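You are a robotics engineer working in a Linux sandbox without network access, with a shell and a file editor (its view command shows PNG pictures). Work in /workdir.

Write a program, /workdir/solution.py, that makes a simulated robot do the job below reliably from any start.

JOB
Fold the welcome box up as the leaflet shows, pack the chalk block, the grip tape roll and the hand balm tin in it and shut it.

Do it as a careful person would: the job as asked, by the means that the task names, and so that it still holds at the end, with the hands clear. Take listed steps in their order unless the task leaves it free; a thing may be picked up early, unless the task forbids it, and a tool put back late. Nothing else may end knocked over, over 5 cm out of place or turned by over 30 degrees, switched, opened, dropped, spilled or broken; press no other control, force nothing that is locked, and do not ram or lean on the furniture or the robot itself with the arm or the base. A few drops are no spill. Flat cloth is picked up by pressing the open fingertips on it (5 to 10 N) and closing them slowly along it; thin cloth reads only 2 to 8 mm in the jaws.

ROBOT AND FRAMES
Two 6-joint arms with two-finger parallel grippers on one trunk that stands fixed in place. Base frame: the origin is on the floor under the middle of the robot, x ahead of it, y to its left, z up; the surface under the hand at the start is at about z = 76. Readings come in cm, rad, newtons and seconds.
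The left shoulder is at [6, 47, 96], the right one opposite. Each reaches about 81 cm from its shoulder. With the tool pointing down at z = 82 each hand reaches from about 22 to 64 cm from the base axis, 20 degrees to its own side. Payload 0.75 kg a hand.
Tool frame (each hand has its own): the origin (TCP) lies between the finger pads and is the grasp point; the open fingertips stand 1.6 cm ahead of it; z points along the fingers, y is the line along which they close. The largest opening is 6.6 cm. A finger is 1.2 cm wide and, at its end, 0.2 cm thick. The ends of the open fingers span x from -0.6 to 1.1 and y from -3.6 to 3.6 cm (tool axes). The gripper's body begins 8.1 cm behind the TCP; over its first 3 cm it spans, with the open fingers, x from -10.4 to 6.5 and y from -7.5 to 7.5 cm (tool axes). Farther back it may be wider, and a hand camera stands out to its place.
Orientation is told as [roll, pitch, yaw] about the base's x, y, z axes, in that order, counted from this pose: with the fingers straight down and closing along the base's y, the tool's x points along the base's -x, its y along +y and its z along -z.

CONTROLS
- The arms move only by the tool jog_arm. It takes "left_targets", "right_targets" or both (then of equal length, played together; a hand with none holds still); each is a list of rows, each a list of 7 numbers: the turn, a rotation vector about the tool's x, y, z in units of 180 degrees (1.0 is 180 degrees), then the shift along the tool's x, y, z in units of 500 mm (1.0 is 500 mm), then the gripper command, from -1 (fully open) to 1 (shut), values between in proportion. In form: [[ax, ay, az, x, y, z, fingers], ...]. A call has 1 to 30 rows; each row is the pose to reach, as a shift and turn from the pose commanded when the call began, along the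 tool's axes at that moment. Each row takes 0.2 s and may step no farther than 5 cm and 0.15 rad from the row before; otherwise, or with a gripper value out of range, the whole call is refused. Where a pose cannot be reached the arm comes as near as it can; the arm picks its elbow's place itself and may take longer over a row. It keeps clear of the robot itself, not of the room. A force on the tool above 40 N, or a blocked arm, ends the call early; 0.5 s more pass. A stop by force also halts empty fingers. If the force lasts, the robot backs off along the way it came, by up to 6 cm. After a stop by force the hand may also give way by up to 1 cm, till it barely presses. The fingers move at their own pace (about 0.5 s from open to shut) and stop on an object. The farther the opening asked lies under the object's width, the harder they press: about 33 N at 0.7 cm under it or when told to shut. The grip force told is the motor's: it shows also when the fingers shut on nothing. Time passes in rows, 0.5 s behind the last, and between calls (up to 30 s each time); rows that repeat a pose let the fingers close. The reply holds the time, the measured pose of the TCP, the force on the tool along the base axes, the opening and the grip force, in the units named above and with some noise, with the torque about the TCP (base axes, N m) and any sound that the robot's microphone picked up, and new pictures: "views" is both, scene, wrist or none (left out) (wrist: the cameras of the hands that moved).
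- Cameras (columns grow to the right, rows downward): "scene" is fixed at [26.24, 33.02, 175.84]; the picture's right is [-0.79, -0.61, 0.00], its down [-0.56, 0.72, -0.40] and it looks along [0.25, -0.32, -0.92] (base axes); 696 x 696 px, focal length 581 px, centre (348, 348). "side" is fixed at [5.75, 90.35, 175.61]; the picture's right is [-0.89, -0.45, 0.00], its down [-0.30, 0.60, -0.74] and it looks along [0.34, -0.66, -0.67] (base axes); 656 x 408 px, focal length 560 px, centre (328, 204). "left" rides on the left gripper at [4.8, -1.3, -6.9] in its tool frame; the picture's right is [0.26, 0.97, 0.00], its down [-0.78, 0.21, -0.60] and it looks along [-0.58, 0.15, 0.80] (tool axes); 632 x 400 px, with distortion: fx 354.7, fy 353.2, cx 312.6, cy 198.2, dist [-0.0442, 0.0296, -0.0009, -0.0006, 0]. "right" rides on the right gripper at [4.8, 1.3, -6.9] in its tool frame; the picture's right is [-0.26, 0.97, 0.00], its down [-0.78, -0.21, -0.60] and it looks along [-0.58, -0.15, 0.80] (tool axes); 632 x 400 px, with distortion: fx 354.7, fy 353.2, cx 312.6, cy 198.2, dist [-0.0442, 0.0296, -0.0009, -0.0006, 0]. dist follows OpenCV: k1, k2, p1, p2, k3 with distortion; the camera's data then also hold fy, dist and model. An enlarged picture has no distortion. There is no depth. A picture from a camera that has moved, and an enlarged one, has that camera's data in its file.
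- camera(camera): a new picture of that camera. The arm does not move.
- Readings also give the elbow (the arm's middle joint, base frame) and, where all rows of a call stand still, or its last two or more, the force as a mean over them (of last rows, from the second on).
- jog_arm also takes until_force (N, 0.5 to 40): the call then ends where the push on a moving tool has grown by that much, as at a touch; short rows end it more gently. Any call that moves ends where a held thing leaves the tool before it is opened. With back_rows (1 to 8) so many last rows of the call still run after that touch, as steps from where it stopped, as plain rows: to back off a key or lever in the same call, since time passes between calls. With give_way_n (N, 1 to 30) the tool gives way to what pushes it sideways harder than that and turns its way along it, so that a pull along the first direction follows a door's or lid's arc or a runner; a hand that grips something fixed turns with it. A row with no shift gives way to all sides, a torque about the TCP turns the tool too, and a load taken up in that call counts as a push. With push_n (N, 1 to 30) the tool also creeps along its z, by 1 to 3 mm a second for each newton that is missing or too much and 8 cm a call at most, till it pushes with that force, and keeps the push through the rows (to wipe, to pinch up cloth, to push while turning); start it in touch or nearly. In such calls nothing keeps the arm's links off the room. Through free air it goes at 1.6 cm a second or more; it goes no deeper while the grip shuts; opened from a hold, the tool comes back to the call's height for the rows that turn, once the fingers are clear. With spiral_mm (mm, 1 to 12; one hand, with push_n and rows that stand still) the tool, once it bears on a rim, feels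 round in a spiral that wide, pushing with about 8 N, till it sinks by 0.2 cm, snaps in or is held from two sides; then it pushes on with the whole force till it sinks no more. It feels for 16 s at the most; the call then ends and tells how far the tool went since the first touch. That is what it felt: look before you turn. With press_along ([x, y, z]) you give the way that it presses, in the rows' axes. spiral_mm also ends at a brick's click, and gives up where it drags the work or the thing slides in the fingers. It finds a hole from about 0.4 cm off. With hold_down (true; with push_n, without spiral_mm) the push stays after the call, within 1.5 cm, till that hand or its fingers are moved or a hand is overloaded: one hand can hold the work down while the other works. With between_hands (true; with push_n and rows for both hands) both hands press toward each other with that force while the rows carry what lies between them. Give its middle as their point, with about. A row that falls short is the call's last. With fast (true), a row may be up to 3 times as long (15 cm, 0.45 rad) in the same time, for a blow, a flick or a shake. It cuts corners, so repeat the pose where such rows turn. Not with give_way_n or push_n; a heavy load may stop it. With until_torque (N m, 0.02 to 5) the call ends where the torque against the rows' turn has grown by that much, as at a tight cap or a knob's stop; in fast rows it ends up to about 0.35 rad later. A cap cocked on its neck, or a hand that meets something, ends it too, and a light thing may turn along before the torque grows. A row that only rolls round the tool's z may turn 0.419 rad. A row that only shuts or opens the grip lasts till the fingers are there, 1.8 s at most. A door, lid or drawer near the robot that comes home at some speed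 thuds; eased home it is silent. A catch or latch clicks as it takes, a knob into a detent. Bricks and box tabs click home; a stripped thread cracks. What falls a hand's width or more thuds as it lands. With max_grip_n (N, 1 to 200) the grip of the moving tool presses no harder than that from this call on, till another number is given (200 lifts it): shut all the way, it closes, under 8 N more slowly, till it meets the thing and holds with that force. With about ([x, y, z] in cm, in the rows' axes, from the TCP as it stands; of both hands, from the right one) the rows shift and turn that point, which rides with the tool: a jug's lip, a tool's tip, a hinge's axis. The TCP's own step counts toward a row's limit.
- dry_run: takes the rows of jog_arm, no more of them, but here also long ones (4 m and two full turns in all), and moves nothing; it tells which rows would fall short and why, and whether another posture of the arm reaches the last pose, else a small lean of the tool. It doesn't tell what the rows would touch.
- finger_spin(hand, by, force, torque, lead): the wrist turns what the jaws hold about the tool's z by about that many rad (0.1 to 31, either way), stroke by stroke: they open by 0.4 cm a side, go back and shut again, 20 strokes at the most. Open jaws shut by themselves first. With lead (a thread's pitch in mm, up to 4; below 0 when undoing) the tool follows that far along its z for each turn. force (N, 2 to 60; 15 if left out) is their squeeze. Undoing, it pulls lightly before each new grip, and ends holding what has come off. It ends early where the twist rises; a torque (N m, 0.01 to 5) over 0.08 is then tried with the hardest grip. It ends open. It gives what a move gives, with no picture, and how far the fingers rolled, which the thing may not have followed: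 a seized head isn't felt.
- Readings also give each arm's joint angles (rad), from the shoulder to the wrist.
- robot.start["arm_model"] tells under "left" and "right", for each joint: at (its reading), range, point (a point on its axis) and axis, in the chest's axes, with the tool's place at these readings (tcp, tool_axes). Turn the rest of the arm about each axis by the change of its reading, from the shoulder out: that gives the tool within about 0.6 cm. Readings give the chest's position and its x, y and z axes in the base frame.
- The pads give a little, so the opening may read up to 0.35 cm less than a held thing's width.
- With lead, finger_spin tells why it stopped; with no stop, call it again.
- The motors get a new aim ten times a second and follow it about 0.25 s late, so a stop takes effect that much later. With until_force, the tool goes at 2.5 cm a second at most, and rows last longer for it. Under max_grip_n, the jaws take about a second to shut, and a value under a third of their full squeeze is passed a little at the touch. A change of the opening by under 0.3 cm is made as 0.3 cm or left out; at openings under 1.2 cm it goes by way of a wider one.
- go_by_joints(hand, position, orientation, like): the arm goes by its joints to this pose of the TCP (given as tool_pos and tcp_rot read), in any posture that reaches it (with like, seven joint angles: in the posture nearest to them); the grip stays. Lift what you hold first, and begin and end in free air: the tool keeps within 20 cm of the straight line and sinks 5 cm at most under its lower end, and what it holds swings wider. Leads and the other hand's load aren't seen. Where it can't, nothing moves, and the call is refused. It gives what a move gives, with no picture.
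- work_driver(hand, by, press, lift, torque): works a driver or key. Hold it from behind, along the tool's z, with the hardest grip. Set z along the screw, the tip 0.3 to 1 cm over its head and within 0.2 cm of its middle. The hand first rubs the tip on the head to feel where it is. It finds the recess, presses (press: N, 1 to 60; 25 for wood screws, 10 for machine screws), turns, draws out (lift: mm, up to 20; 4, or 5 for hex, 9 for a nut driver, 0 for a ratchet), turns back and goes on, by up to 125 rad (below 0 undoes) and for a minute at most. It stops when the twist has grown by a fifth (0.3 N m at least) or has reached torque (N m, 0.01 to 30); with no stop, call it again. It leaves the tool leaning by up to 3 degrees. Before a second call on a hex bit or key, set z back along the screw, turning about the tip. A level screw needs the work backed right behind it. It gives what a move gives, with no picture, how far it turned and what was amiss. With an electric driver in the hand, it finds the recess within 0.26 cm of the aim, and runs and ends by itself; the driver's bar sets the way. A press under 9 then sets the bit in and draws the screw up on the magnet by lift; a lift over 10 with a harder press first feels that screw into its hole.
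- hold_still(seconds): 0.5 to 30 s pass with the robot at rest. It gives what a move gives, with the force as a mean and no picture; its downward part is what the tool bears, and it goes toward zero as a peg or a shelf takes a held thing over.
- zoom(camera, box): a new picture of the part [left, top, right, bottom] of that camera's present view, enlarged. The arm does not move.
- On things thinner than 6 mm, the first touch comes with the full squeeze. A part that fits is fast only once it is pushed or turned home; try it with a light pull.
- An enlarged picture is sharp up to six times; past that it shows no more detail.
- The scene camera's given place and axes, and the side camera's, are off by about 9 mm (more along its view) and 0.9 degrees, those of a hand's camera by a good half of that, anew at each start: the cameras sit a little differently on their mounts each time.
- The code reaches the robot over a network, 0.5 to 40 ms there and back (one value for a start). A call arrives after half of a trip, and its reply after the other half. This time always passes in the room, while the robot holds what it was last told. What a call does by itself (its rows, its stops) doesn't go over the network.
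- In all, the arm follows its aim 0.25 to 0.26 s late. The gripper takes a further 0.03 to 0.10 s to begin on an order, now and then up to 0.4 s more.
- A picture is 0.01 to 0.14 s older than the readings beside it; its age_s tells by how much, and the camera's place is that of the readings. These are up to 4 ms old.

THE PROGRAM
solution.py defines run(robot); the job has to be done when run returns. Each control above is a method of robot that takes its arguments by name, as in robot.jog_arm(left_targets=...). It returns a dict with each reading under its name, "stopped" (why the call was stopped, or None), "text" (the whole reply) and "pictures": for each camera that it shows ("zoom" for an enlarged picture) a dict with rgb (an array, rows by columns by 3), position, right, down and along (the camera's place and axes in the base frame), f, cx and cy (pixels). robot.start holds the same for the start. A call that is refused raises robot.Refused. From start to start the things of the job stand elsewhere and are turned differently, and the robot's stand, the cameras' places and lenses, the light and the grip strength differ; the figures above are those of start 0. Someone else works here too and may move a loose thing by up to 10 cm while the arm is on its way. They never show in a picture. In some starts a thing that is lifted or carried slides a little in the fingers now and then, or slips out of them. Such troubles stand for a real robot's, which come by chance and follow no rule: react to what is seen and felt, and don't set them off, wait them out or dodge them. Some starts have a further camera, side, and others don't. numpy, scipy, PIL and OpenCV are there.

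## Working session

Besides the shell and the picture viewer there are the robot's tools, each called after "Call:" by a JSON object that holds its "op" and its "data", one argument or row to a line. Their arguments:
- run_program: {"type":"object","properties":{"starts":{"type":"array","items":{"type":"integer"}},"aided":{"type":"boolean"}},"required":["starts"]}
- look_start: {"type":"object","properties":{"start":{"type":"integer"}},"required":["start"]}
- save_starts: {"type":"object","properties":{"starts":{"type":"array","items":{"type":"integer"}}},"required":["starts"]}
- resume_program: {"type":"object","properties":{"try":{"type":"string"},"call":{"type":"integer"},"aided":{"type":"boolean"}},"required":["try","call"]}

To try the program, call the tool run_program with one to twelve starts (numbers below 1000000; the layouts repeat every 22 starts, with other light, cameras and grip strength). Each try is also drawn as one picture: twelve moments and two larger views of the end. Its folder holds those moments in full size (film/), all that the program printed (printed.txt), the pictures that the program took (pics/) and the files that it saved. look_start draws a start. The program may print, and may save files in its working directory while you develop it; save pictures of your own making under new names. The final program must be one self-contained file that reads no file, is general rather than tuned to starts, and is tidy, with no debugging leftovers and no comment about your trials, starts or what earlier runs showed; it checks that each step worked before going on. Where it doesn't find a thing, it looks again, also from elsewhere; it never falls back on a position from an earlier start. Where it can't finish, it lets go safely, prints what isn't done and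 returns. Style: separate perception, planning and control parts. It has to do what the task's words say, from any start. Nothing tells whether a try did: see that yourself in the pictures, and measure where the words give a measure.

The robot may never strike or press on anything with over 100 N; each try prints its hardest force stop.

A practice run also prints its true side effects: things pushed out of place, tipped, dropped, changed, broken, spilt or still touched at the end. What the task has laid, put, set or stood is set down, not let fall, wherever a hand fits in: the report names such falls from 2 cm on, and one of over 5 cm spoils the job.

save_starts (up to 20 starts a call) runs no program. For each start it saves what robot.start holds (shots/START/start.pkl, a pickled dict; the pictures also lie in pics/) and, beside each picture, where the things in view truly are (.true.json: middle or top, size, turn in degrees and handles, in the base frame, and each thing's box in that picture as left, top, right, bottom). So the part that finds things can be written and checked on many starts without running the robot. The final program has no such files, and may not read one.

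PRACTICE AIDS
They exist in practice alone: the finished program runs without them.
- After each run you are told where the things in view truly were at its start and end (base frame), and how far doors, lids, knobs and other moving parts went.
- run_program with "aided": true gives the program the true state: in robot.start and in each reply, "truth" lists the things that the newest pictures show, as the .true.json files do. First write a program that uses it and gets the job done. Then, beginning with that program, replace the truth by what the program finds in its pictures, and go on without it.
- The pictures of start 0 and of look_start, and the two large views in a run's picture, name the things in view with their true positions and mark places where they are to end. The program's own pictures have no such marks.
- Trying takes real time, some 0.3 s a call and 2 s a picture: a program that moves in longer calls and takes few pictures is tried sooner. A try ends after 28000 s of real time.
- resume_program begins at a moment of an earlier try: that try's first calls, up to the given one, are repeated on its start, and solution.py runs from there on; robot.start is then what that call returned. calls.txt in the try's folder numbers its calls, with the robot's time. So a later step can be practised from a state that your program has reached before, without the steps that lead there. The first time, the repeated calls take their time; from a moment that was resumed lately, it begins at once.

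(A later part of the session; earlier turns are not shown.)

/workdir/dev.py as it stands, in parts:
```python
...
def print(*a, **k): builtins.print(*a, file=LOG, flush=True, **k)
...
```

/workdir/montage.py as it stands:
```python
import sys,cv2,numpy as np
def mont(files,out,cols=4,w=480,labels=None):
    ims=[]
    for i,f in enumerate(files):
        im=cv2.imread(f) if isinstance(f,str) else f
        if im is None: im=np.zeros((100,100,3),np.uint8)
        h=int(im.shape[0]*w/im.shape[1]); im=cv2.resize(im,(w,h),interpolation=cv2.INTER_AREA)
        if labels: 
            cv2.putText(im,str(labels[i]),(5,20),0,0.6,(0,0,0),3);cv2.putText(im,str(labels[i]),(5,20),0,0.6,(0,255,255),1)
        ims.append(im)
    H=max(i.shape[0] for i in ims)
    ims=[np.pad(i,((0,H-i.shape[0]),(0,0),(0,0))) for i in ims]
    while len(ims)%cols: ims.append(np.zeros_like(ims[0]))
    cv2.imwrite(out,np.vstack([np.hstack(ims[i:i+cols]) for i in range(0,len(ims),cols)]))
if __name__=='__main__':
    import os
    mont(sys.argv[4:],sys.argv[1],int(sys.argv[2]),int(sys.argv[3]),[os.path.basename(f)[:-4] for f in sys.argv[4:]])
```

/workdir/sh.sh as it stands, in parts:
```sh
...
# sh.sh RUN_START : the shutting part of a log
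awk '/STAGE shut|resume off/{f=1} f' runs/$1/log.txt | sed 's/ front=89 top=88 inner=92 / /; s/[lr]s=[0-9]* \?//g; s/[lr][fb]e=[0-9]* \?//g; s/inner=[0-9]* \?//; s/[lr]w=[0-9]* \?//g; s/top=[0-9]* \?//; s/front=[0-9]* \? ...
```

View /workdir/v/m.png

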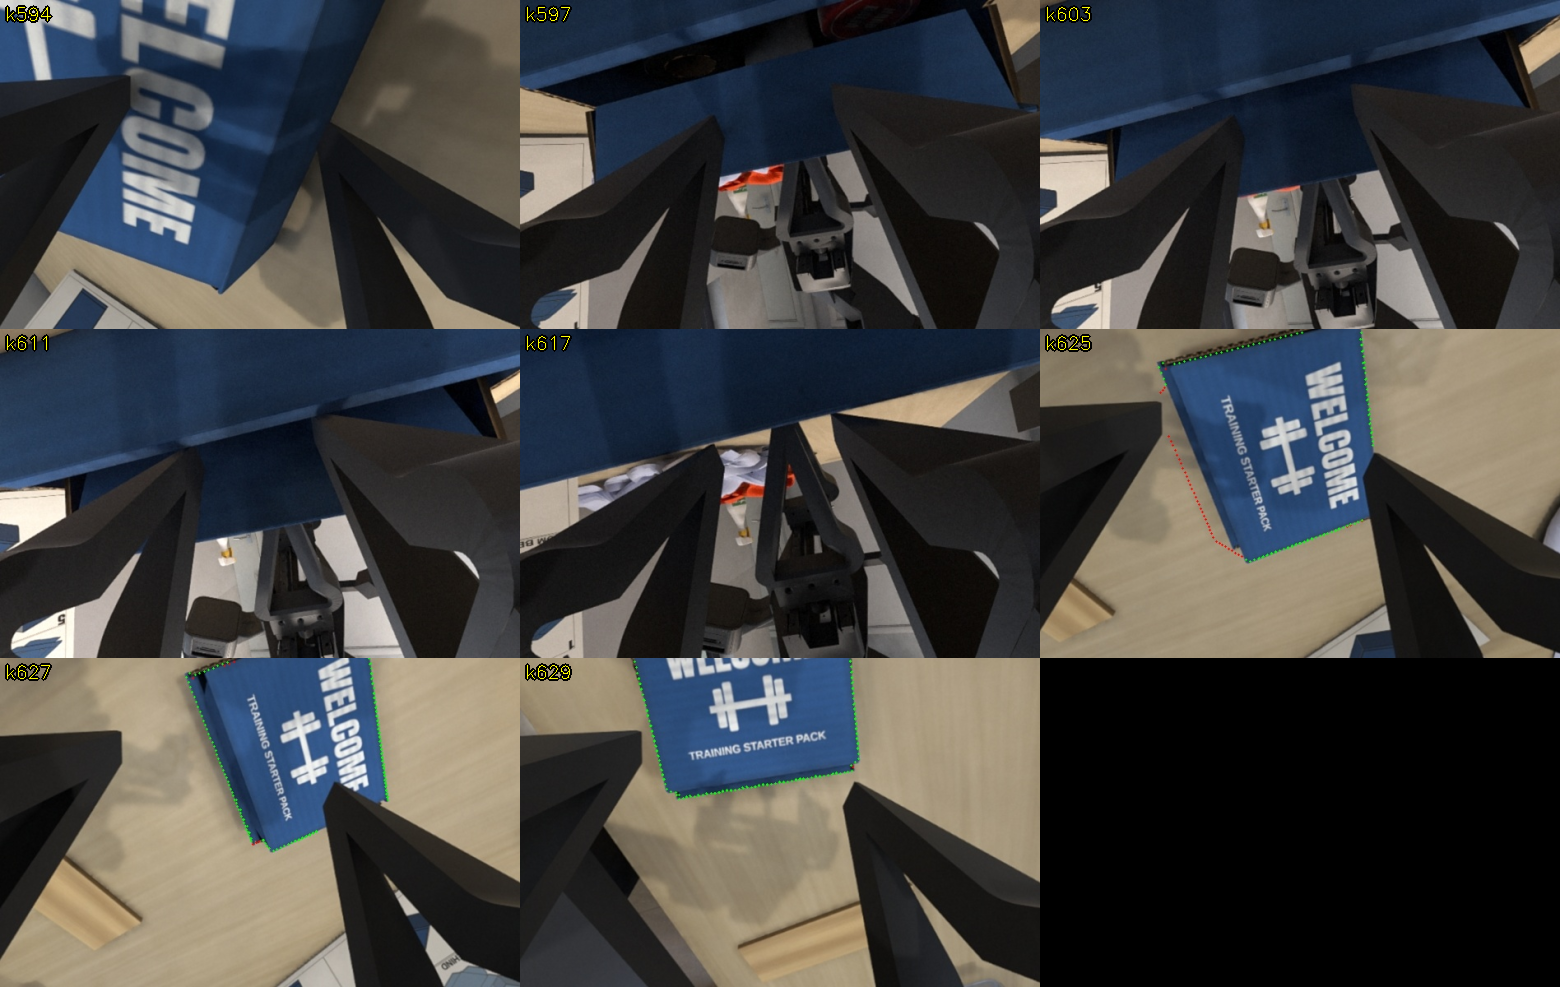

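```bash
cd /workdir && awk '/STAGE pack/{f=1} /STAGE shut/{f=0} f' runs/071_start14/log.txt | grep -E "sight|see|note" | sed 's/[lr]s=[0-9]* \?//g; s/[lr][fb]e=[0-9]* \?//g; s/inner=[0-9]* \?//g; s/top=[0-9]* \?//g; s/front=[0-9]* \?//g' | cut -c1-170 | tail -14; python3 montage.py v/m.png 2 780 runs/071_start14/k586.jpg runs/071_start14/k597.jpg runs/071_start14/k1033.jpg runs/071_start14/k627.jpg; tail -25 runs/071_start14/printed.txt | cut -c1-200; ls runs/071_start14 | grep -v -E '^[kgos][0-9]'
```

```text
536 note laid [41.3, 19.9, 76.1] -10.0 0 back=47
544 sight left grip  [32.78 -0.26 76.  ] 0 box [ -4.52 -21.75] | true [32.9, -0.7, 77.2] -9.0 
547 note taken [41.3, 19.9, 76.1] -10.0 0 
550 note laid [41.3, 19.9, 76.1] -10.0 0 back=47 rw=90
555 t1370 see left ok [166 175] [ 41.1  20.3 -10.3] back=48 lid=21 flap=49 lw=90 rw=89 | true [41.3, 19.9] -10.0  flap=44 lw=90 lid=23 rw=90 back=47
556 sight left grip  [45.09 18.35 76.3 ] 0 box [ 4.31 -1.25] | true [45.3, 17.9, 77.5] 41.0 
561 sight right hand  [ 49.77 -13.83  76.9 ] 0 box [ 14.64 -32.07] | true [49.8, -14.3, 78.1] 5.0 
564 note taken [41.3, 19.9, 76.1] -10.0 0 
567 note laid [41.3, 19.9, 76.1] -10.0 0 back=47
575 sight left hand  [32.92 -0.26 76.  ] 0 box [ -4.35 -21.72] | true [33.0, -0.7, 77.2] -3.0 
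578 note taken [41.3, 19.9, 76.1] -10.0 0 
581 note laid [41.3, 19.9, 76.1] -10.0 0 back=47 lw=90
586 t1433 see left ok [188 193] [ 41.1  20.3 -10.3] back=48 lid=21 flap=49 lw=90 rw=89 | true [41.3, 19.9] -10.0  flap=44 lw=90 lid=23 rw=90 back=47
587 sight left hand  [36.01 20.02 76.3 ] 0 box [-4.91 -1.21] | true [36.2, 19.6, 77.5] 47.0 
calls.txt
film
film.png
log.pkl
log.txt
pics
printed.txt
solution.py
```

View /workdir/v/m.png

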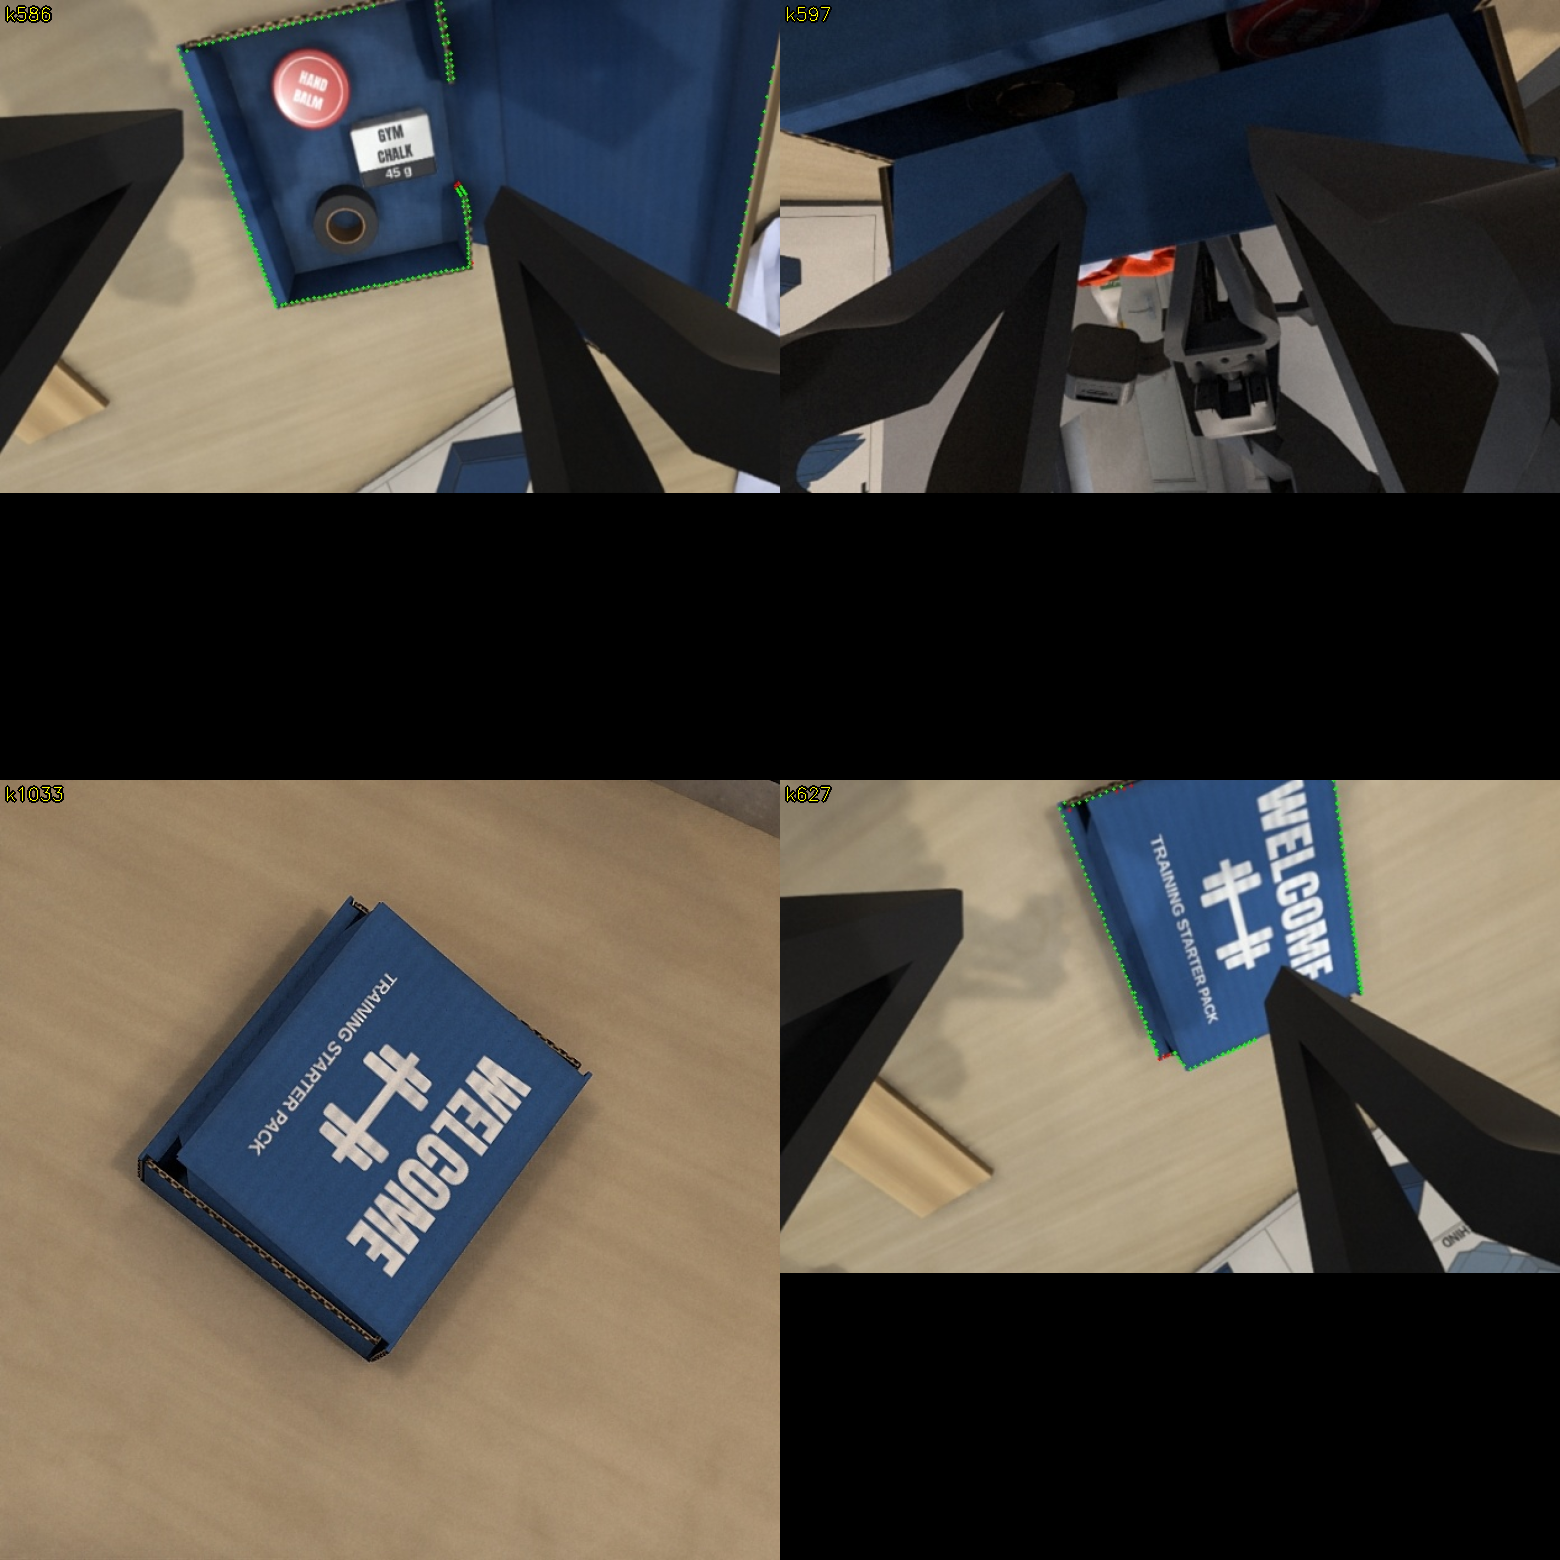

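```bash
cd /workdir && for s in 2 9 14; do echo "-- $s"; awk '/STAGE shut/{f=1} f' runs/071_start$s/log.txt | grep -v " l lag" | sed 's/\[[0-9., ]*\] -[0-9.]* 0//; s/ w 3.9.*//' | cut -c1-150 | sed -n '3,21p'; done
```

```text
-- 2
570 note lid 62  top=86 front=89 inner=93 back=91 flap=48 lid=66 rfe=90 lfe=90 rbe=90 lbe=90 rw=87
   571 r lag [ 0.01 -0.14  0.04] F [-12.1, -16.7, 0.6]
   572 r lag [-0.03  0.08  0.24] F [-14.2, -24.3, 3.9]
573 note flap in  flap=107 back=85 top=86 lid=76 inner=93 front=89 rbe=89 lbe=89 rfe=90 lfe=90 rw=87
   574 r lag [-0.11  0.14  0.36] F [1.9, -0.4, 4.5]
576 note lowered  flap=106 top=86 back=85 lid=76 inner=93 front=89 rbe=89 lbe=89 lfe=90 rfe=90 rw=87
   577 r lag [-0.12  0.18  0.36] F [2.7, 2.0, 4.6]
579 note lowered  flap=108 top=86 back=85 inner=93 front=89 lid=79 rbe=89 lfe=90 lbe=89 rfe=90 rw=87
   580 r lag [-0.14  0.15  0.21] F [-9.1, -11.4, 6.3]
582 note lowered  flap=111 top=86 inner=93 front=89 back=88 lid=79 lfe=90 rbe=89 rfe=90 lbe=89 rw=87
   583 r lag [-0.07  0.21  0.36] F [-3.3, -5.2, 5.1]
   584 r lag [0.05 0.23 0.48] F [-0.2, -3.6, 3.7]
   585 r lag [0.06 0.24 0.59] F [-2.1, -3.6, 5.6]
   586 r lag [0.06 0.25 0.69] F [-9.1, -15.7, 7.4]
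587 note settled  flap=114 top=86 inner=93 front=89 back=87 lid=80 rfe=90 lfe=90 rbe=89 lbe=89 rw=87
   588 r lag [0.03 0.06 0.09] F [10.1, 15.7, -8.1]
590 note off  back=87 lid=89 top=86 flap=89 front=89 inner=93 rbe=89 lbe=89 rfe=90 lfe=90 rw=87
   591 r lag [-0.1  -0.11 -0.32] F [-8.7, -14.5, 7.3]
592 note pressed  top=87 inner=92 flap=86 back=88 front=89 lid=94 rbe=91 rfe=90 lfe=90 lbe=91 rw=88
-- 9
609 note lid 62  top=95 front=89 inner=84 back=91 lid=68 flap=44 lfe=90 rfe=90 rbe=90 lbe=90 rw=88
   610 r lag [-0.23  0.13  0.27] F [-12.4, -13.7, 1.5]
   611 r lag [-0.37  0.22  0.22] F [-13.8, -20.0, 5.4]
612 note flap in  flap=114 back=85 top=95 lid=76 inner=84 front=89 rbe=89 lbe=89 lfe=90 rfe=90 rw=88
   613 r lag [-0.41  0.32  0.29] F [3.0, 1.7, 3.4]
615 note lowered  flap=117 top=95 back=85 lid=76 inner=84 front=89 rbe=89 lfe=90 lbe=89 rfe=90 rw=88
   616 r lag [-0.49  0.31  0.45] F [2.6, 0.6, 3.9]
618 note lowered  flap=117 top=95 back=85 inner=84 front=89 lid=79 lfe=90 rbe=89 lbe=89 rfe=90 rw=88
   619 r lag [-0.3   0.19  0.35] F [3.8, 1.4, 2.8]
621 note lowered  top=95 flap=119 inner=84 front=89 back=86 lid=83 lfe=90 rbe=89 lbe=89 rfe=90 rw=88
   622 r lag [-0.25  0.25  0.66] F [-12.4, -18.9, 8.6] w 4.03 gf 0.6
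   623 r lag [-0.22  0.36  0.95] F [-5.9, -12.6, 8.4] w 4.03 gf 0.1
   624 r lag [-0.2   0.4   1.07] F [-7.7, -12.6, 9.6] w 4.03 gf 0.5
625 note settled  top=95 flap=124 inner=84 front=89 back=86 lid=83 lfe=90 rbe=89 lbe=89 rfe=90 rw=88
   626 r lag [-0.05  0.2   0.4 ] F [11.2, 14.6, -8.0]
628 note off  back=87 lid=90 top=95 flap=88 front=89 inner=84 lbe=89 rbe=89 lfe=90 rfe=90 lw=90
   629 r lag [-0.32  0.06 -0.07] F [-6.8, -8.9, 6.4]
630 note pressed  top=95 flap=84 back=87 inner=84 front=89 lid=95 lfe=90 lbe=89 rbe=89 rfe=90 lw=90
   634 r lag [-0.09  0.17  0.41] F [11.4, 14.5, -4.7]
-- 14
594 note lid 62  top=86 front=89 inner=93 back=91 lid=64 flap=44 lfe=90 rfe=90 rbe=90 lbe=90 rw=90
   595 r lag [-0.11 -0.1   0.03] F [-11.9, -15.6, 0.5]
   596 r lag [-0.09  0.04  0.42] F [-12.7, -21.8, 5.1]
597 note flap in  flap=99 back=85 top=86 lid=76 inner=93 front=89 rbe=89 lbe=89 lfe=90 rfe=90 rw=90
   598 r lag [-0.13  0.15  0.27] F [2.0, 0.6, 5.9]
600 note lowered  flap=103 top=86 back=85 lid=76 inner=93 front=89 rbe=89 lbe=89 lfe=90 rfe=90 rw=90
   601 r lag [-0.14  0.16  0.35] F [2.9, -0.2, 5.0]
603 note lowered  flap=104 top=86 back=86 inner=93 front=89 lid=80 rbe=89 lfe=90 lbe=89 rfe=90 rw=90
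   604 r lag [-0.17  0.11  0.27] F [-1.5, -4.7, 5.0]
606 note lowered  flap=109 top=86 inner=93 front=89 back=89 lid=78 lfe=90 rbe=89 rfe=90 lbe=89 rw=90
   607 r lag [-0.16  0.16  0.5 ] F [-11.2, -17.6, 7.2]
   608 r lag [-0.11  0.23  0.69] F [-11.6, -15.8, 7.1]
   609 r lag [-0.01  0.3   0.81] F [-9.8, -13.9, 8.0]
   610 r lag [0.01 0.32 0.9 ] F [-9.4, -13.8, 7.3]
611 note settled  flap=111 top=86 inner=93 front=89 back=87 lid=79 lfe=90 rbe=89 rfe=90 lbe=89 rw=90
   612 r lag [-0.01  0.08  0.19] F [10.8, 14.5, -8.6]
614 note off  lid=74 flap=94 back=91 top=87 front=89 inner=92 rbe=90 lbe=90 lfe=90 rfe=90 rw=90
   615 r lag [0.3  0.84 2.9 ] F [-5.7, -5.8, 14.1]
   616 r lag [0.46 1.17 4.01] F [-6.2, -7.1, 19.9]
```

```bash
cd /workdir && sed -n 1,135p a_geo.py
```

```text
"""Fold the welcome box, pack the chalk block, the grip tape roll and the hand balm tin, and shut it."""
import contextlib
import itertools
import math

import cv2
import numpy as np
from scipy.spatial.transform import Rotation

# ----------------------------------------------------------------------------------------------
# Geometry (cm, degrees unless a name says otherwise)
# ----------------------------------------------------------------------------------------------

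UP = np.array([0.0, 0.0, 1.0])
TABLE = 76.0
CARD = 0.3


class Trouble(Exception):
    """A step can't be done."""


def sind(a):
    return math.sin(math.radians(a))


def cosd(a):
    return math.cos(math.radians(a))


def atan2d(y, x):
    return math.degrees(math.atan2(y, x))


def wrap(a):
    return (a + 180) % 360 - 180


def norm(v):
    return float(np.linalg.norm(v))


def unit(v):
    return np.asarray(v, float) / norm(v)


def heading(a):
    return np.array([cosd(a), sind(a), 0.0])


def turn(vector):
    return cv2.Rodrigues(np.array(vector, float))[0]


def turn_vector(matrix):
    return Rotation.from_matrix(matrix).as_rotvec()


def about(axis, degrees):
    return turn(np.asarray(axis, float) * math.radians(degrees))


def axes_from(z, x):
    z = unit(z)
    x = unit(np.asarray(x, float) - z * (z @ x))
    return np.column_stack([x, np.cross(z, x), z])


def within(polygon, points):
    """Which of the points lie inside the polygon."""
    a = np.asarray(polygon, float)
    b = np.roll(a, -1, 0)
    x, y = points[:, :1], points[:, 1:2]
    rise = np.where(b[:, 1] == a[:, 1], 1.0, b[:, 1] - a[:, 1])
    crossed = ((a[:, 1] > y) != (b[:, 1] > y)) & (x < a[:, 0] + (y - a[:, 1]) * (b[:, 0] - a[:, 0]) / rise)
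    return crossed.sum(1) % 2 == 1


# ----------------------------------------------------------------------------------------------
# Model of the box: x to its right, y towards the lid, the origin under the middle of the base
# ----------------------------------------------------------------------------------------------

def mirrored(half):
    return half + [(-x, y) for x, y in reversed(half)]


def blank_pattern():
    """name: (parent, middle of its crease, the way outward, outline), as the blank lies flat."""
    panels = {
        'base': (None, None, None, mirrored([(8.65, -7.16), (8.65, 7.16)])),
        'front': ('base', (0, -7.16), (0, -1), mirrored([(8.8, -7.16), (8.8, -11.47)])),
        'top': ('front', (0, -11.47), (0, -1), mirrored([(8.4, -11.47), (8.4, -12.14)])),
        'inner': ('top', (0, -12.14), (0, -1), mirrored(
            [(8.4, -12.14), (8.1, -16.22), (6.5, -16.22), (6.33, -16.52), (3.2, -16.52), (3.05, -16.22)])),
        'back': ('base', (0, 7.16), (0, 1), mirrored([(8.65, 7.16), (8.65, 11.47)])),
        'lid': ('back', (0, 11.47), (0, 1), mirrored([(8.3, 11.47), (8.3, 24.8)])),
        'flap': ('lid', (0, 24.8), (0, 1), mirrored([(7.73, 24.8), (6.58, 28.26)])),
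    }
    right = {
        'side': ('base', (8.65, 0), (1, 0), [(8.65, -6.9), (12.96, -6.9), (12.96, 6.9), (8.65, 6.9)]),
        'front ear': ('side', (10.9, -6.83), (0, -1),
                      [(9.0, -6.83), (9.0, -12.39), (11.77, -12.39), (12.78, -10.4), (12.78, -6.83)]),
        'back ear': ('side', (10.9, 6.83), (0, 1),
                     [(9.0, 6.83), (9.0, 11.85), (11.8, 11.85), (12.78, 9.85), (12.78, 6.83)]),
        'wing': ('lid', (8.22, 19), (1, 0), [(8.22, 24.05), (11.73, 22.75), (11.73, 15.9), (11.02, 14.55),
                                            (10.33, 13.46), (9.66, 12.73), (8.95, 12.23), (8.22, 12.1)]),
    }
    for side, s in (('left ', -1), ('right ', 1)):
        for name, (parent, (hx, hy), (ox, oy), outline) in right.items():
            parent = side + parent if parent == 'side' else parent
            panels[side + name] = (parent, (s * hx, hy), (s * ox, oy), [(s * x, y) for x, y in outline])
    return panels


PANELS = blank_pattern()
FLAPS = [name for name in PANELS if name != 'base']


def lineage(name):
    """The flaps whose creases carry this panel, itself included."""
    return [] if name == 'base' else lineage(PANELS[name][0]) + [name]


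def carried_by(flaps):
    return [name for name in PANELS if set(flaps) & set(lineage(name))]


class Box:
    """Where the blank lies and how far each crease is bent (0 is flat, 90 is done)."""

    def __init__(self, x, y, yaw, angles=None):
        self.origin, self.yaw = np.array([x, y, TABLE]), float(yaw)
        self.axes = about(UP, yaw)
        self.angles = {**dict.fromkeys(FLAPS, 0.0), **(angles or {})}
        self._placings = {'base': (self.axes, self.origin)}
```

```bash
cd /workdir && cat > t_shut.py <<'EOF'
import re,sys,glob,math
for d in sorted(glob.glob('runs/%s_start*'%sys.argv[1])):
    L=open(d+'/log.txt').read()
    if 'STAGE shut' not in L: continue
    L=L[L.index('STAGE shut'):]
    out=[]
    for l in L.split('\n'):
        if ' note ' in l:
            a=dict(re.findall(r'(\w+)=(-?\d+)',l))
            try:
                b,li,f=int(a['back']),int(a['lid']),int(a['flap'])
                z=4.31*math.sin(math.radians(b))+13.33*math.sin(math.radians(b+li))+3.46*math.sin(math.radians(b+li+f))
                out.append('%d/%d/%.1f'%(b+li,f,z))
            except KeyError: out.append('?')
            if 'pressed' in l: break
    print(d[14:], ' '.join(out))
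EOF
python3 t_shut.py 071
```

```text
1 155/45/8.8 158/109/5.8 160/107/5.4 164/107/4.5 169/112/3.4 168/117/3.7 176/89/1.8 183/85/0.2
13 155/47/8.6 160/105/5.4 161/105/5.2 164/106/4.5 169/107/3.4 169/108/3.4 177/89/1.6 181/85/0.6
14 155/44/8.8 161/99/5.2 161/103/5.2 166/104/4.1 167/109/3.9 166/111/4.1 165/94/4.4 166/94/4.1
19 153/48/9.1 157/112/6.0 161/107/5.2 164/107/4.5 167/108/3.9 167/112/3.9 175/90/2.0 180/86/0.9
2 157/48/8.1 161/107/5.2 161/106/5.2 164/108/4.5 167/111/3.9 167/114/3.9 176/89/1.8 182/86/0.4
20 157/47/8.1 160/111/5.4 161/110/5.2 164/112/4.5 169/112/3.4 168/118/3.7 178/88/1.3 181/86/0.6
3 154/43/9.1 158/104/5.9 161/107/5.2 164/108/4.5 168/110/3.6 168/111/3.7 176/89/1.8 182/85/0.4
4 155/50/8.5 157/114/6.0 160/113/5.4 164/112/4.5 168/114/3.7 168/116/3.7 176/90/1.8 182/85/0.4
5 154/44/9.1 158/108/5.8 160/108/5.4 164/109/4.5 169/114/3.5 168/117/3.7 175/90/2.0 182/86/0.4
6 154/42/9.2 160/106/5.4 161/103/5.2 164/106/4.5 166/106/4.1 167/110/3.9 171/92/3.0 182/85/0.4
9 159/44/7.7 161/114/5.2 161/117/5.2 164/117/4.6 169/119/3.6 169/124/3.7 177/88/1.6 182/84/0.4
```

```bash
cd /workdir && awk '/STAGE roll_over/{f=1} f' runs/071_start10/log.txt | sed 's/[lr]s=[0-9]* \?//g; s/[lr]be=[0-9]* \?//g' | cut -c1-170 | awk '/note held/{g=1} g' | head -42
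```

```text
274 note held [41.0, 22.4, 76.1] 5.0 0 front=75 rfe=94 top=76 lfe=92 
   276 r lag [0.12 0.03 0.54] F [-4.7, -12.5, 12.9] w 0.0 gf 20.5
277 note pressing [41.0, 22.5, 76.1] 6.0 0 inner=13 rfe=89 front=78 top=94 lfe=89 
   278 l lag [-0.11 -0.17 -0.05] F [-2.0, -0.1, -7.0] w 6.57 gf 0.1
   279 l lag [ 0.11  0.03 -0.23] F [-0.6, -1.5, -8.9] w 6.57 gf 0.1
   281 l lag [ 0.05 -0.09  0.28] F [4.4, -3.2, 9.9] w 4.02 gf 0.1
282 note on it [41.0, 22.4, 76.1] 6.0 0 inner=40 top=82 lfe=89 rfe=89 front=81 
   283 r lag [ 0.02  0.03 -0.04] F [5.7, 15.5, -4.3] w 0.0 gf 20.6
   284 l lag [ 0.   -0.04  0.1 ] F [-12.0, 9.3, 10.2] w 3.69 gf 0.6
   285 l lag [ 0.04 -0.06 -0.27] F [-13.0, 10.3, 6.1] w 3.48 gf 0.5
   286 l lag [ 0.12 -0.1  -0.15] F [-14.1, 9.1, 5.9] w 3.0 gf 1.1
   287 l lag [-0.13  0.01 -0.37] F [-0.2, -2.2, 8.4] w 3.15 gf 4.1
   288 l lag [-0.14  0.03  0.  ] F [-10.3, 7.0, 5.5] w 3.3 gf 3.4
289 note down [41.1, 22.2, 76.2] 5.0 0 inner=46 rfe=90 front=88 top=98 lfe=90 
   290 l lag [-0.15 -0.06  0.  ] F [-0.8, -0.6, 7.1] w 2.4 gf 25.1
   291 l lag [ 0.11 -0.05  0.05] F [-15.6, 12.2, 2.2] w 2.37 gf 24.9
   292 l lag [0.01 0.11 0.03] F [16.1, -11.8, -5.4] w 2.28 gf 22.2
   293 l lag [ 0.   -0.12  0.04] F [-7.9, 5.9, 2.2] w 1.02 gf 22.2
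   294 l lag [0.12 0.19 0.03] F [17.6, -12.1, -5.0] w 0.96 gf 21.1
295 note squeezed 0.96 [41.3, 22.4, 76.1] 6.0 0 front=90 inner=108 rfe=90 top=71 lfe=90 
   296 l lag [0.08 0.1  0.05] F [16.6, -11.7, -6.2] w 1.56 gf 0.0
   297 l lag [-0.    0.01 -0.17] F [15.1, -10.5, -6.7] w 2.97 gf 0.1
   298 l lag [-0.04 -0.02  0.18] F [0.1, -0.4, -7.9] w 2.97 gf 0.0
302 t751 see left FAIL [147 156] [40.6 22.3  6.1] front=41? top=79? ? lfe=77? ? ? rfe=74? ? | true [41.3, 22.4] 6.0  top=70 lfe=90 inner=108 front=90 rfe=90 
304 t757 see left FAIL [120 120] [40.6 22.3  6.1] front=41? top=79? ? lfe=77? ? ? rfe=74? ? | true [41.3, 22.4] 6.0  top=70 inner=108 front=90 rfe=90 lfe=90 
307 t766 see left FAIL [173 212] [40.6 22.3  6.1] front=41? top=79? ? lfe=77? ? ? rfe=74? ? | true [41.3, 22.4] 6.0  top=70 inner=108 front=90 lfe=90 rfe=90 
310 t772 see scene FAIL [322 336] [40.6 22.3  6.1] front=41? top=79? ? lfe=77? ? ? rfe=74? ? | true [41.3, 22.4] 6.0  
312 t779 see left FAIL [112 118] [40.6 22.3  6.1] front=41? top=79? ? lfe=77? ? ? rfe=74? ? | true [41.3, 22.4] 6.0  top=70 lfe=90 inner=108 front=90 rfe=90 
314 t784 see left FAIL [108 120] [40.6 22.3  6.1] front=41? top=79? ? lfe=77? ? ? rfe=74? ? | true [41.3, 22.4] 6.0  top=70 inner=108 front=90 lfe=90 rfe=90 
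316 t789 see left FAIL [ 60 171] [40.6 22.3  6.1] front=41? top=79? ? lfe=77? ? ? rfe=74? ? | true [41.3, 22.4] 6.0  top=70 lfe=90 inner=108 front=90 rfe=90 
319 t798 see left FAIL [ 96 110] [40.6 22.3  6.1] front=41? top=79? ? lfe=77? ? ? rfe=74? ? | true [41.3, 22.4] 6.0  top=70 inner=108 rfe=90 front=90 lfe=90 
320 note TROUBLE the box is not made out [41.3, 22.4, 76.2] 6.0 0 top=70 inner=108 rfe=90 front=90 lfe=90 
   321 l lag [ 0.01 -0.15  0.15] F [5.7, -5.5, -4.0] w 6.57 gf 0.0
   322 l lag [ 0.09 -0.08 -0.09] F [1.1, 0.2, -7.6] w 6.57 gf 0.0
324 t809 see left FAIL [143 143] [40.6 22.3  6.1] front=41? top=79? ? lfe=77? ? ? rfe=74? ? | true [41.3, 22.4] 6.0  top=70 lfe=90 inner=108 front=90 rfe=90
326 t814 see left FAIL [155 155] [40.6 22.3  6.1] front=41? top=79? ? lfe=77? ? ? rfe=74? ? | true [41.3, 22.4] 6.0  top=70 inner=108 front=90 rfe=90 lfe=90
329 t824 see left FAIL [152 152] [40.6 22.3  6.1] front=41? top=79? ? lfe=77? ? ? rfe=74? ? | true [41.3, 22.4] 6.0  top=70 inner=108 front=90 lfe=90 rfe=90 
332 t829 see scene FAIL [320 332] [40.6 22.3  6.1] front=41? top=79? ? lfe=77? ? ? rfe=74? ? | true [41.3, 22.4] 6.0  
334 t836 see left FAIL [146 146] [40.6 22.3  6.1] front=41? top=79? ? lfe=77? ? ? rfe=74? ? | true [41.3, 22.4] 6.0  top=70 lfe=90 inner=108 front=90 rfe=90
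336 t840 see left FAIL [157 159] [40.6 22.3  6.1] front=41? top=79? ? lfe=77? ? ? rfe=74? ? | true [41.3, 22.4] 6.0  top=70 inner=108 lfe=90 front=90 rfe=90
338 t846 see left FAIL [201 208] [40.6 22.3  6.1] front=41? top=79? ? lfe=77? ? ? rfe=74? ? | true [41.3, 22.4] 6.0  top=70 lfe=90 inner=108 front=90 rfe=90 
341 t854 see left FAIL [ 17 121] [40.6 22.3  6.1] front=41? top=79? ? lfe=77? ? ? rfe=74? ? | true [41.3, 22.4] 6.0  top=70 inner=108 rfe=90 front=90 lfe=90
```

```bash
cd /workdir && for s in 1 2 3 4 5 6 9 10 13 14 19 20; do echo "-- $s $(awk '/STAGE roll_over/{f=1} /STAGE fold_lid/{f=0} f' runs/071_start$s/log.txt | awk '/note down/{g=1; n=0} g{ if ($0 ~ /click/) printf "CLICK(%s) ", gsub(/click/,"click"); else if ($0 ~ / l lag/ && n<5) {match($0,/w [0-9.]+/); printf "%s ", substr($0,RSTART+2,RLENGTH-2); n++} else if ($0 ~ /note (down|squeezed)/) {s=$0; match(s,/top=[0-9]+/); t=substr(s,RSTART+4,RLENGTH-4); match(s,/inner=[0-9]+/); printf "[%s/%s] ", t, substr(s,RSTART+6,RLENGTH-6); if ($0 ~ /squeezed/) n=5} }')"; done; grep -h click runs/071_start2/log.txt | head -3
```

```text
-- 1 [98/52] 2.37 1.01 0.83 0.83 0.83 [74/106] CLICK(2) 
-- 2 [99/48] 2.34 0.97 0.86 0.82 0.82 [78/102] CLICK(2) 
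-- 3 [98/47] 2.3 1.02 0.84 0.84 0.84 [77/103] CLICK(2) 
-- 4 [98/49] 0.82 0.82 0.82 0.82 0.82 [72/108] CLICK(2) 
-- 5 [93/21] 2.51 1.05 1.08 1.05 1.08 [97/62] [98/48] 0.81 0.81 0.81 0.81 0.81 [72/108] CLICK(2) 
-- 6 [98/45] 2.15 0.81 0.81 0.81 0.81 [76/104] CLICK(2) 
-- 9 [98/47] 2.2 0.84 0.84 0.84 0.84 [78/102] CLICK(2) 
-- 10 [98/46] 2.4 2.37 2.28 1.02 0.96 [71/108] 
-- 13 [98/50] 2.43 2.37 2.34 1.11 0.96 [70/108] CLICK(2) 
-- 14 [98/46] 2.34 0.99 0.82 0.82 0.82 [74/106] CLICK(2) 
-- 19 [98/26] 1.22 0.0 0.0 0.0 0.0 [103/10] [98/46] 0.81 0.81 0.81 0.81 0.81 [74/106] CLICK(2) 
-- 20 [98/50] 2.38 0.97 0.82 0.82 0.82 [74/106] CLICK(2) 
  >> 300 heard: click, click
```

```bash
cd /workdir && for s in 5 19; do echo "-- $s"; awk '/STAGE roll_over/{f=1} /STAGE fold_lid/{f=0} f' runs/071_start$s/log.txt | sed 's/[lr]s=[0-9]* \?//g; s/[lr]be=[0-9]* \?//g' | cut -c1-130 | awk '/note held/{g=1} g' | head -24; done
```

```text
-- 5
286 note held [40.4, 22.0, 76.1] 5.0 0 rfe=102 top=73 front=87 lfe=109 
   288 r lag [ 0.05 -0.09 -0.52] F [-4.0, -7.5, 8.9] w 0.0 gf 25.6
289 note pressing [40.4, 22.0, 76.1] 5.0 0 inner=17 rfe=90 lfe=91 top=98 front=88 
   290 l lag [-0.12  0.11 -0.01] F [9.8, -4.9, -6.4] w 6.59 gf 0.1
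   291 l lag [-0.01  0.08 -0.07] F [-3.8, 1.0, -7.6] w 6.59 gf 0.1
   293 l lag [ 0.13 -0.45  1.03] F [9.2, -6.8, 20.1] w 4.02 gf 0.1
294 note on it [40.4, 21.1, 76.3] 7.0 1 top=98 inner=18 lfe=90 rfe=90 front=89 
   295 r lag [ 0.3  -0.04  0.23] F [6.3, 16.6, -4.7] w 0.0 gf 25.7
   296 l lag [ 0.19 -0.85  1.4 ] F [-13.9, 8.2, 20.4] w 3.73 gf 0.7
   297 l lag [ 0.21 -0.96  1.81] F [-16.8, 10.1, 22.5] w 3.4 gf 2.3
   298 l lag [ 0.26 -1.08  2.26] F [-14.8, 9.7, 26.1] w 3.08 gf 3.7
   299 l lag [ 0.39 -1.36  2.82] F [5.0, -7.0, 35.3] w 3.32 gf 0.1
   300 l lag [ 0.46 -1.52  3.6 ] F [-2.5, -2.3, 36.1] w 3.29 gf 0.0
301 note down [40.6, 20.9, 77.1] 7.0 8 top=93 inner=21 rfe=89 front=85 lfe=89 back=-2 
  >> 302 stopped in row 1 (left hand): the force on the tool passed its limit at 42 N (the readings are from after the stop); the 
   302 l lag [0. 0. 0.] F [-0.4, 0.1, -0.9] w 2.51 gf 0.3
   303 l lag [ 0.58 -1.35  3.15] F [-15.6, 10.2, 13.3] w 1.05 gf 33.6
   304 l lag [ 0.84 -0.81  3.34] F [12.0, -8.2, 9.0] w 1.08 gf 33.4
   305 l lag [ 0.85 -0.89  3.24] F [-16.9, 13.7, 15.1] w 1.05 gf 32.9
   306 l lag [ 0.84 -0.81  3.34] F [12.8, -9.1, 7.2] w 1.08 gf 33.0
307 note squeezed 1.08 [41.5, 21.2, 76.1] 4.0 0 top=97 front=88 inner=62 rfe=90 lfe=90 
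   308 l lag [ 0.95 -0.79  3.12] F [11.2, -8.1, 4.3] w 1.67 gf 3.1
   309 l lag [ 0.51 -0.42  1.82] F [-2.1, 2.0, -6.0] w 2.97 gf 0.1
   310 l lag [ 0.33 -0.29  1.96] F [-3.0, 1.7, -6.5] w 2.97 gf 0.0
-- 19
308 note held [40.6, 21.9, 76.1] 5.0 0 front=83 rfe=102 top=73 lfe=102 
   310 r lag [ 0.36  0.01 -0.4 ] F [-5.1, -12.4, 9.2] w 0.0 gf 24.5
311 note pressing [40.6, 21.9, 76.1] 5.0 0 inner=20 rfe=89 top=93 front=85 lfe=89 
   312 l lag [-0.32  0.06 -0.03] F [6.1, -3.0, -8.7] w 6.56 gf 0.1
   313 l lag [-0.18  0.14 -0.15] F [-2.0, -0.5, -8.2] w 6.56 gf 0.1
   315 l lag [ 0.08 -0.51  1.24] F [-1.8, 1.8, 21.6] w 4.02 gf 0.1
316 note on it [40.8, 21.0, 76.6] 7.0 4 top=98 inner=24 lfe=89 rfe=89 front=87 
   317 r lag [0.49 0.11 0.05] F [5.6, 14.5, -4.1] w 0.0 gf 24.9
   318 l lag [ 0.15 -0.91  1.66] F [-13.5, 7.9, 20.5] w 3.67 gf 1.0
   319 l lag [ 0.22 -1.11  2.01] F [-15.4, 8.3, 22.9] w 3.4 gf 1.4
   320 l lag [ 0.26 -1.3   2.45] F [-15.1, 7.7, 25.2] w 3.05 gf 1.3
   321 l lag [ 0.35 -1.88  2.86] F [11.3, -12.7, 32.2] w 3.4 gf 1.6
   322 l lag [ 0.42 -2.03  3.6 ] F [3.1, -8.9, 31.2] w 3.4 gf 2.1
323 note down [41.0, 20.5, 78.9] 7.0 23 inner=26 top=98 front=87 rfe=90 lfe=90 back=-2 
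  >> 324 stopped in row 1 (left hand): the force on the tool passed its limit at 46 N (the readings are from after the stop); the 
   324 l lag [0. 0. 0.] F [-4.3, 2.5, 2.4] w 1.22 gf 0.5
   325 l lag [ 0.82 -1.56  3.89] F [-16.5, 9.9, 22.4] w 0.0 gf 24.3
   326 l lag [ 0.88 -1.74  3.89] F [13.7, -14.7, 14.7] w 0.0 gf 24.4
   327 l lag [ 0.93 -1.96  3.77] F [-15.1, 8.5, 19.5] w 0.0 gf 24.7
   328 l lag [ 0.9  -1.67  3.85] F [14.3, -13.9, 13.1] w 0.0 gf 24.6
329 note squeezed 0.00 [41.1, 21.0, 77.4] 8.0 10 inner=10 top=103 rfe=88 front=54 lfe=88 
   330 l lag [ 0.84 -1.77  3.98] F [4.3, -3.5, 1.5] w 1.59 gf 0.1
   331 l lag [ 0.45 -0.35  1.36] F [16.3, -11.3, -4.2] w 3.0 gf 0.0
   332 l lag [ 0.16 -0.07  1.01] F [-8.8, 4.7, -5.7] w 3.0 gf 0.1
```

```bash
cd /workdir && ls runs/071_start2/k2[6-9]* | tr '\n' ' '; grep -n "note \(pressing\|on it\)" runs/071_start*/log.txt | sed 's/[lr]s=[0-9]* \?//g; s/[lr]be=[0-9]* \?//g; s/runs.071_//; s/.log.txt:[0-9]*:/ /' | cut -c1-110; python3 montage.py v/m.png 3 520 runs/071_start5/k289.jpg runs/071_start5/k294.jpg runs/071_start5/k301.jpg runs/071_start19/k311.jpg runs/071_start19/k316.jpg runs/071_start10/k282.jpg
```

```text
runs/071_start2/k260.jpg runs/071_start2/k262.jpg runs/071_start2/k265.jpg runs/071_start2/k267.jpg runs/071_start2/k269.jpg runs/071_start2/k271.jpg runs/071_start2/k278.jpg runs/071_start2/k281.jpg runs/071_start2/k286.jpg runs/071_start2/k293.jpg runs/071_start2/k299.jpg start1 282 note pressing [40.3, 22.1, 76.1] 5.0 0 inner=13 rfe=89 front=81 top=94 lfe=89 
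start1 287 note on it [40.3, 22.0, 76.1] 5.0 0 inner=34 top=87 lfe=89 rfe=89 front=84 
start10 277 note pressing [41.0, 22.5, 76.1] 6.0 0 inner=13 rfe=89 front=78 top=94 lfe=89 
start10 282 note on it [41.0, 22.4, 76.1] 6.0 0 inner=40 top=82 lfe=89 rfe=89 front=81 
start13 287 note pressing [38.9, 21.6, 76.1] 4.0 0 rfe=90 inner=14 front=86 top=95 lfe=89 
start13 292 note on it [38.9, 21.6, 76.1] 4.0 0 top=98 inner=22 lfe=90 rfe=90 front=88 
start14 279 note pressing [40.3, 21.4, 76.1] 5.0 0 inner=14 rfe=89 front=82 top=94 lfe=89 
start14 284 note on it [40.3, 21.2, 76.1] 5.0 0 inner=31 top=90 lfe=89 rfe=89 front=85 
start19 311 note pressing [40.6, 21.9, 76.1] 5.0 0 inner=20 rfe=89 top=93 front=85 lfe=89 
start19 316 note on it [40.8, 21.0, 76.6] 7.0 4 top=98 inner=24 lfe=89 rfe=89 front=87 
start19 351 note pressing [41.1, 22.0, 76.1] 8.0 0 inner=21 rfe=89 top=93 front=85 lfe=92 
start19 356 note on it [41.1, 22.0, 76.1] 8.0 0 top=98 inner=21 lfe=89 rfe=89 front=87 
start2 281 note pressing [39.2, 22.0, 76.1] 5.0 0 inner=13 rfe=91 top=98 lfe=93 front=88 
start2 286 note on it [39.2, 22.0, 76.1] 6.0 0 top=99 inner=18 lfe=90 rfe=90 front=88 
start20 312 note pressing [40.4, 22.0, 76.1] 6.0 0 inner=13 rfe=89 top=94 front=83 lfe=89 
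start20 317 note on it [40.4, 21.9, 76.1] 6.0 0 inner=29 top=91 lfe=89 rfe=89 front=85 
start3 302 note pressing [40.1, 21.5, 76.1] 5.0 0 inner=16 rfe=89 top=94 front=84 lfe=89 
start3 307 note on it [40.1, 21.5, 76.1] 5.0 0 top=98 inner=21 lfe=90 rfe=90 front=87 
start4 280 note pressing [39.9, 22.1, 76.1] 5.0 0 inner=18 rfe=89 front=82 top=92 lfe=89 
start4 285 note on it [39.9, 21.9, 76.1] 6.0 0 inner=33 top=90 rfe=89 lfe=89 front=85 
start5 289 note pressing [40.4, 22.0, 76.1] 5.0 0 inner=17 rfe=90 lfe=91 top=98 front=88 
start5 294 note on it [40.4, 21.1, 76.3] 7.0 1 top=98 inner=18 lfe=90 rfe=90 front=89 
start5 329 note pressing [41.9, 20.5, 76.1] 4.0 0 inner=43 lfe=89 rfe=89 top=89 front=87 
start5 334 note on it [41.8, 20.6, 76.1] 5.0 0 lfe=89 inner=42 top=89 rfe=89 front=87 
start6 331 note pressing [39.8, 21.2, 76.1] 5.0 0 inner=14 rfe=89 top=94 front=83 lfe=89 
start6 336 note on it [39.8, 21.1, 76.1] 5.0 0 inner=25 top=93 rfe=89 lfe=89 front=86 
start9 272 note pressing [41.6, 22.0, 76.1] 4.0 0 rfe=89 inner=16 front=78 top=92 lfe=89 
start9 277 note on it [41.6, 22.0, 76.1] 4.0 0 inner=42 top=81 rfe=89 lfe=89 front=82 
```

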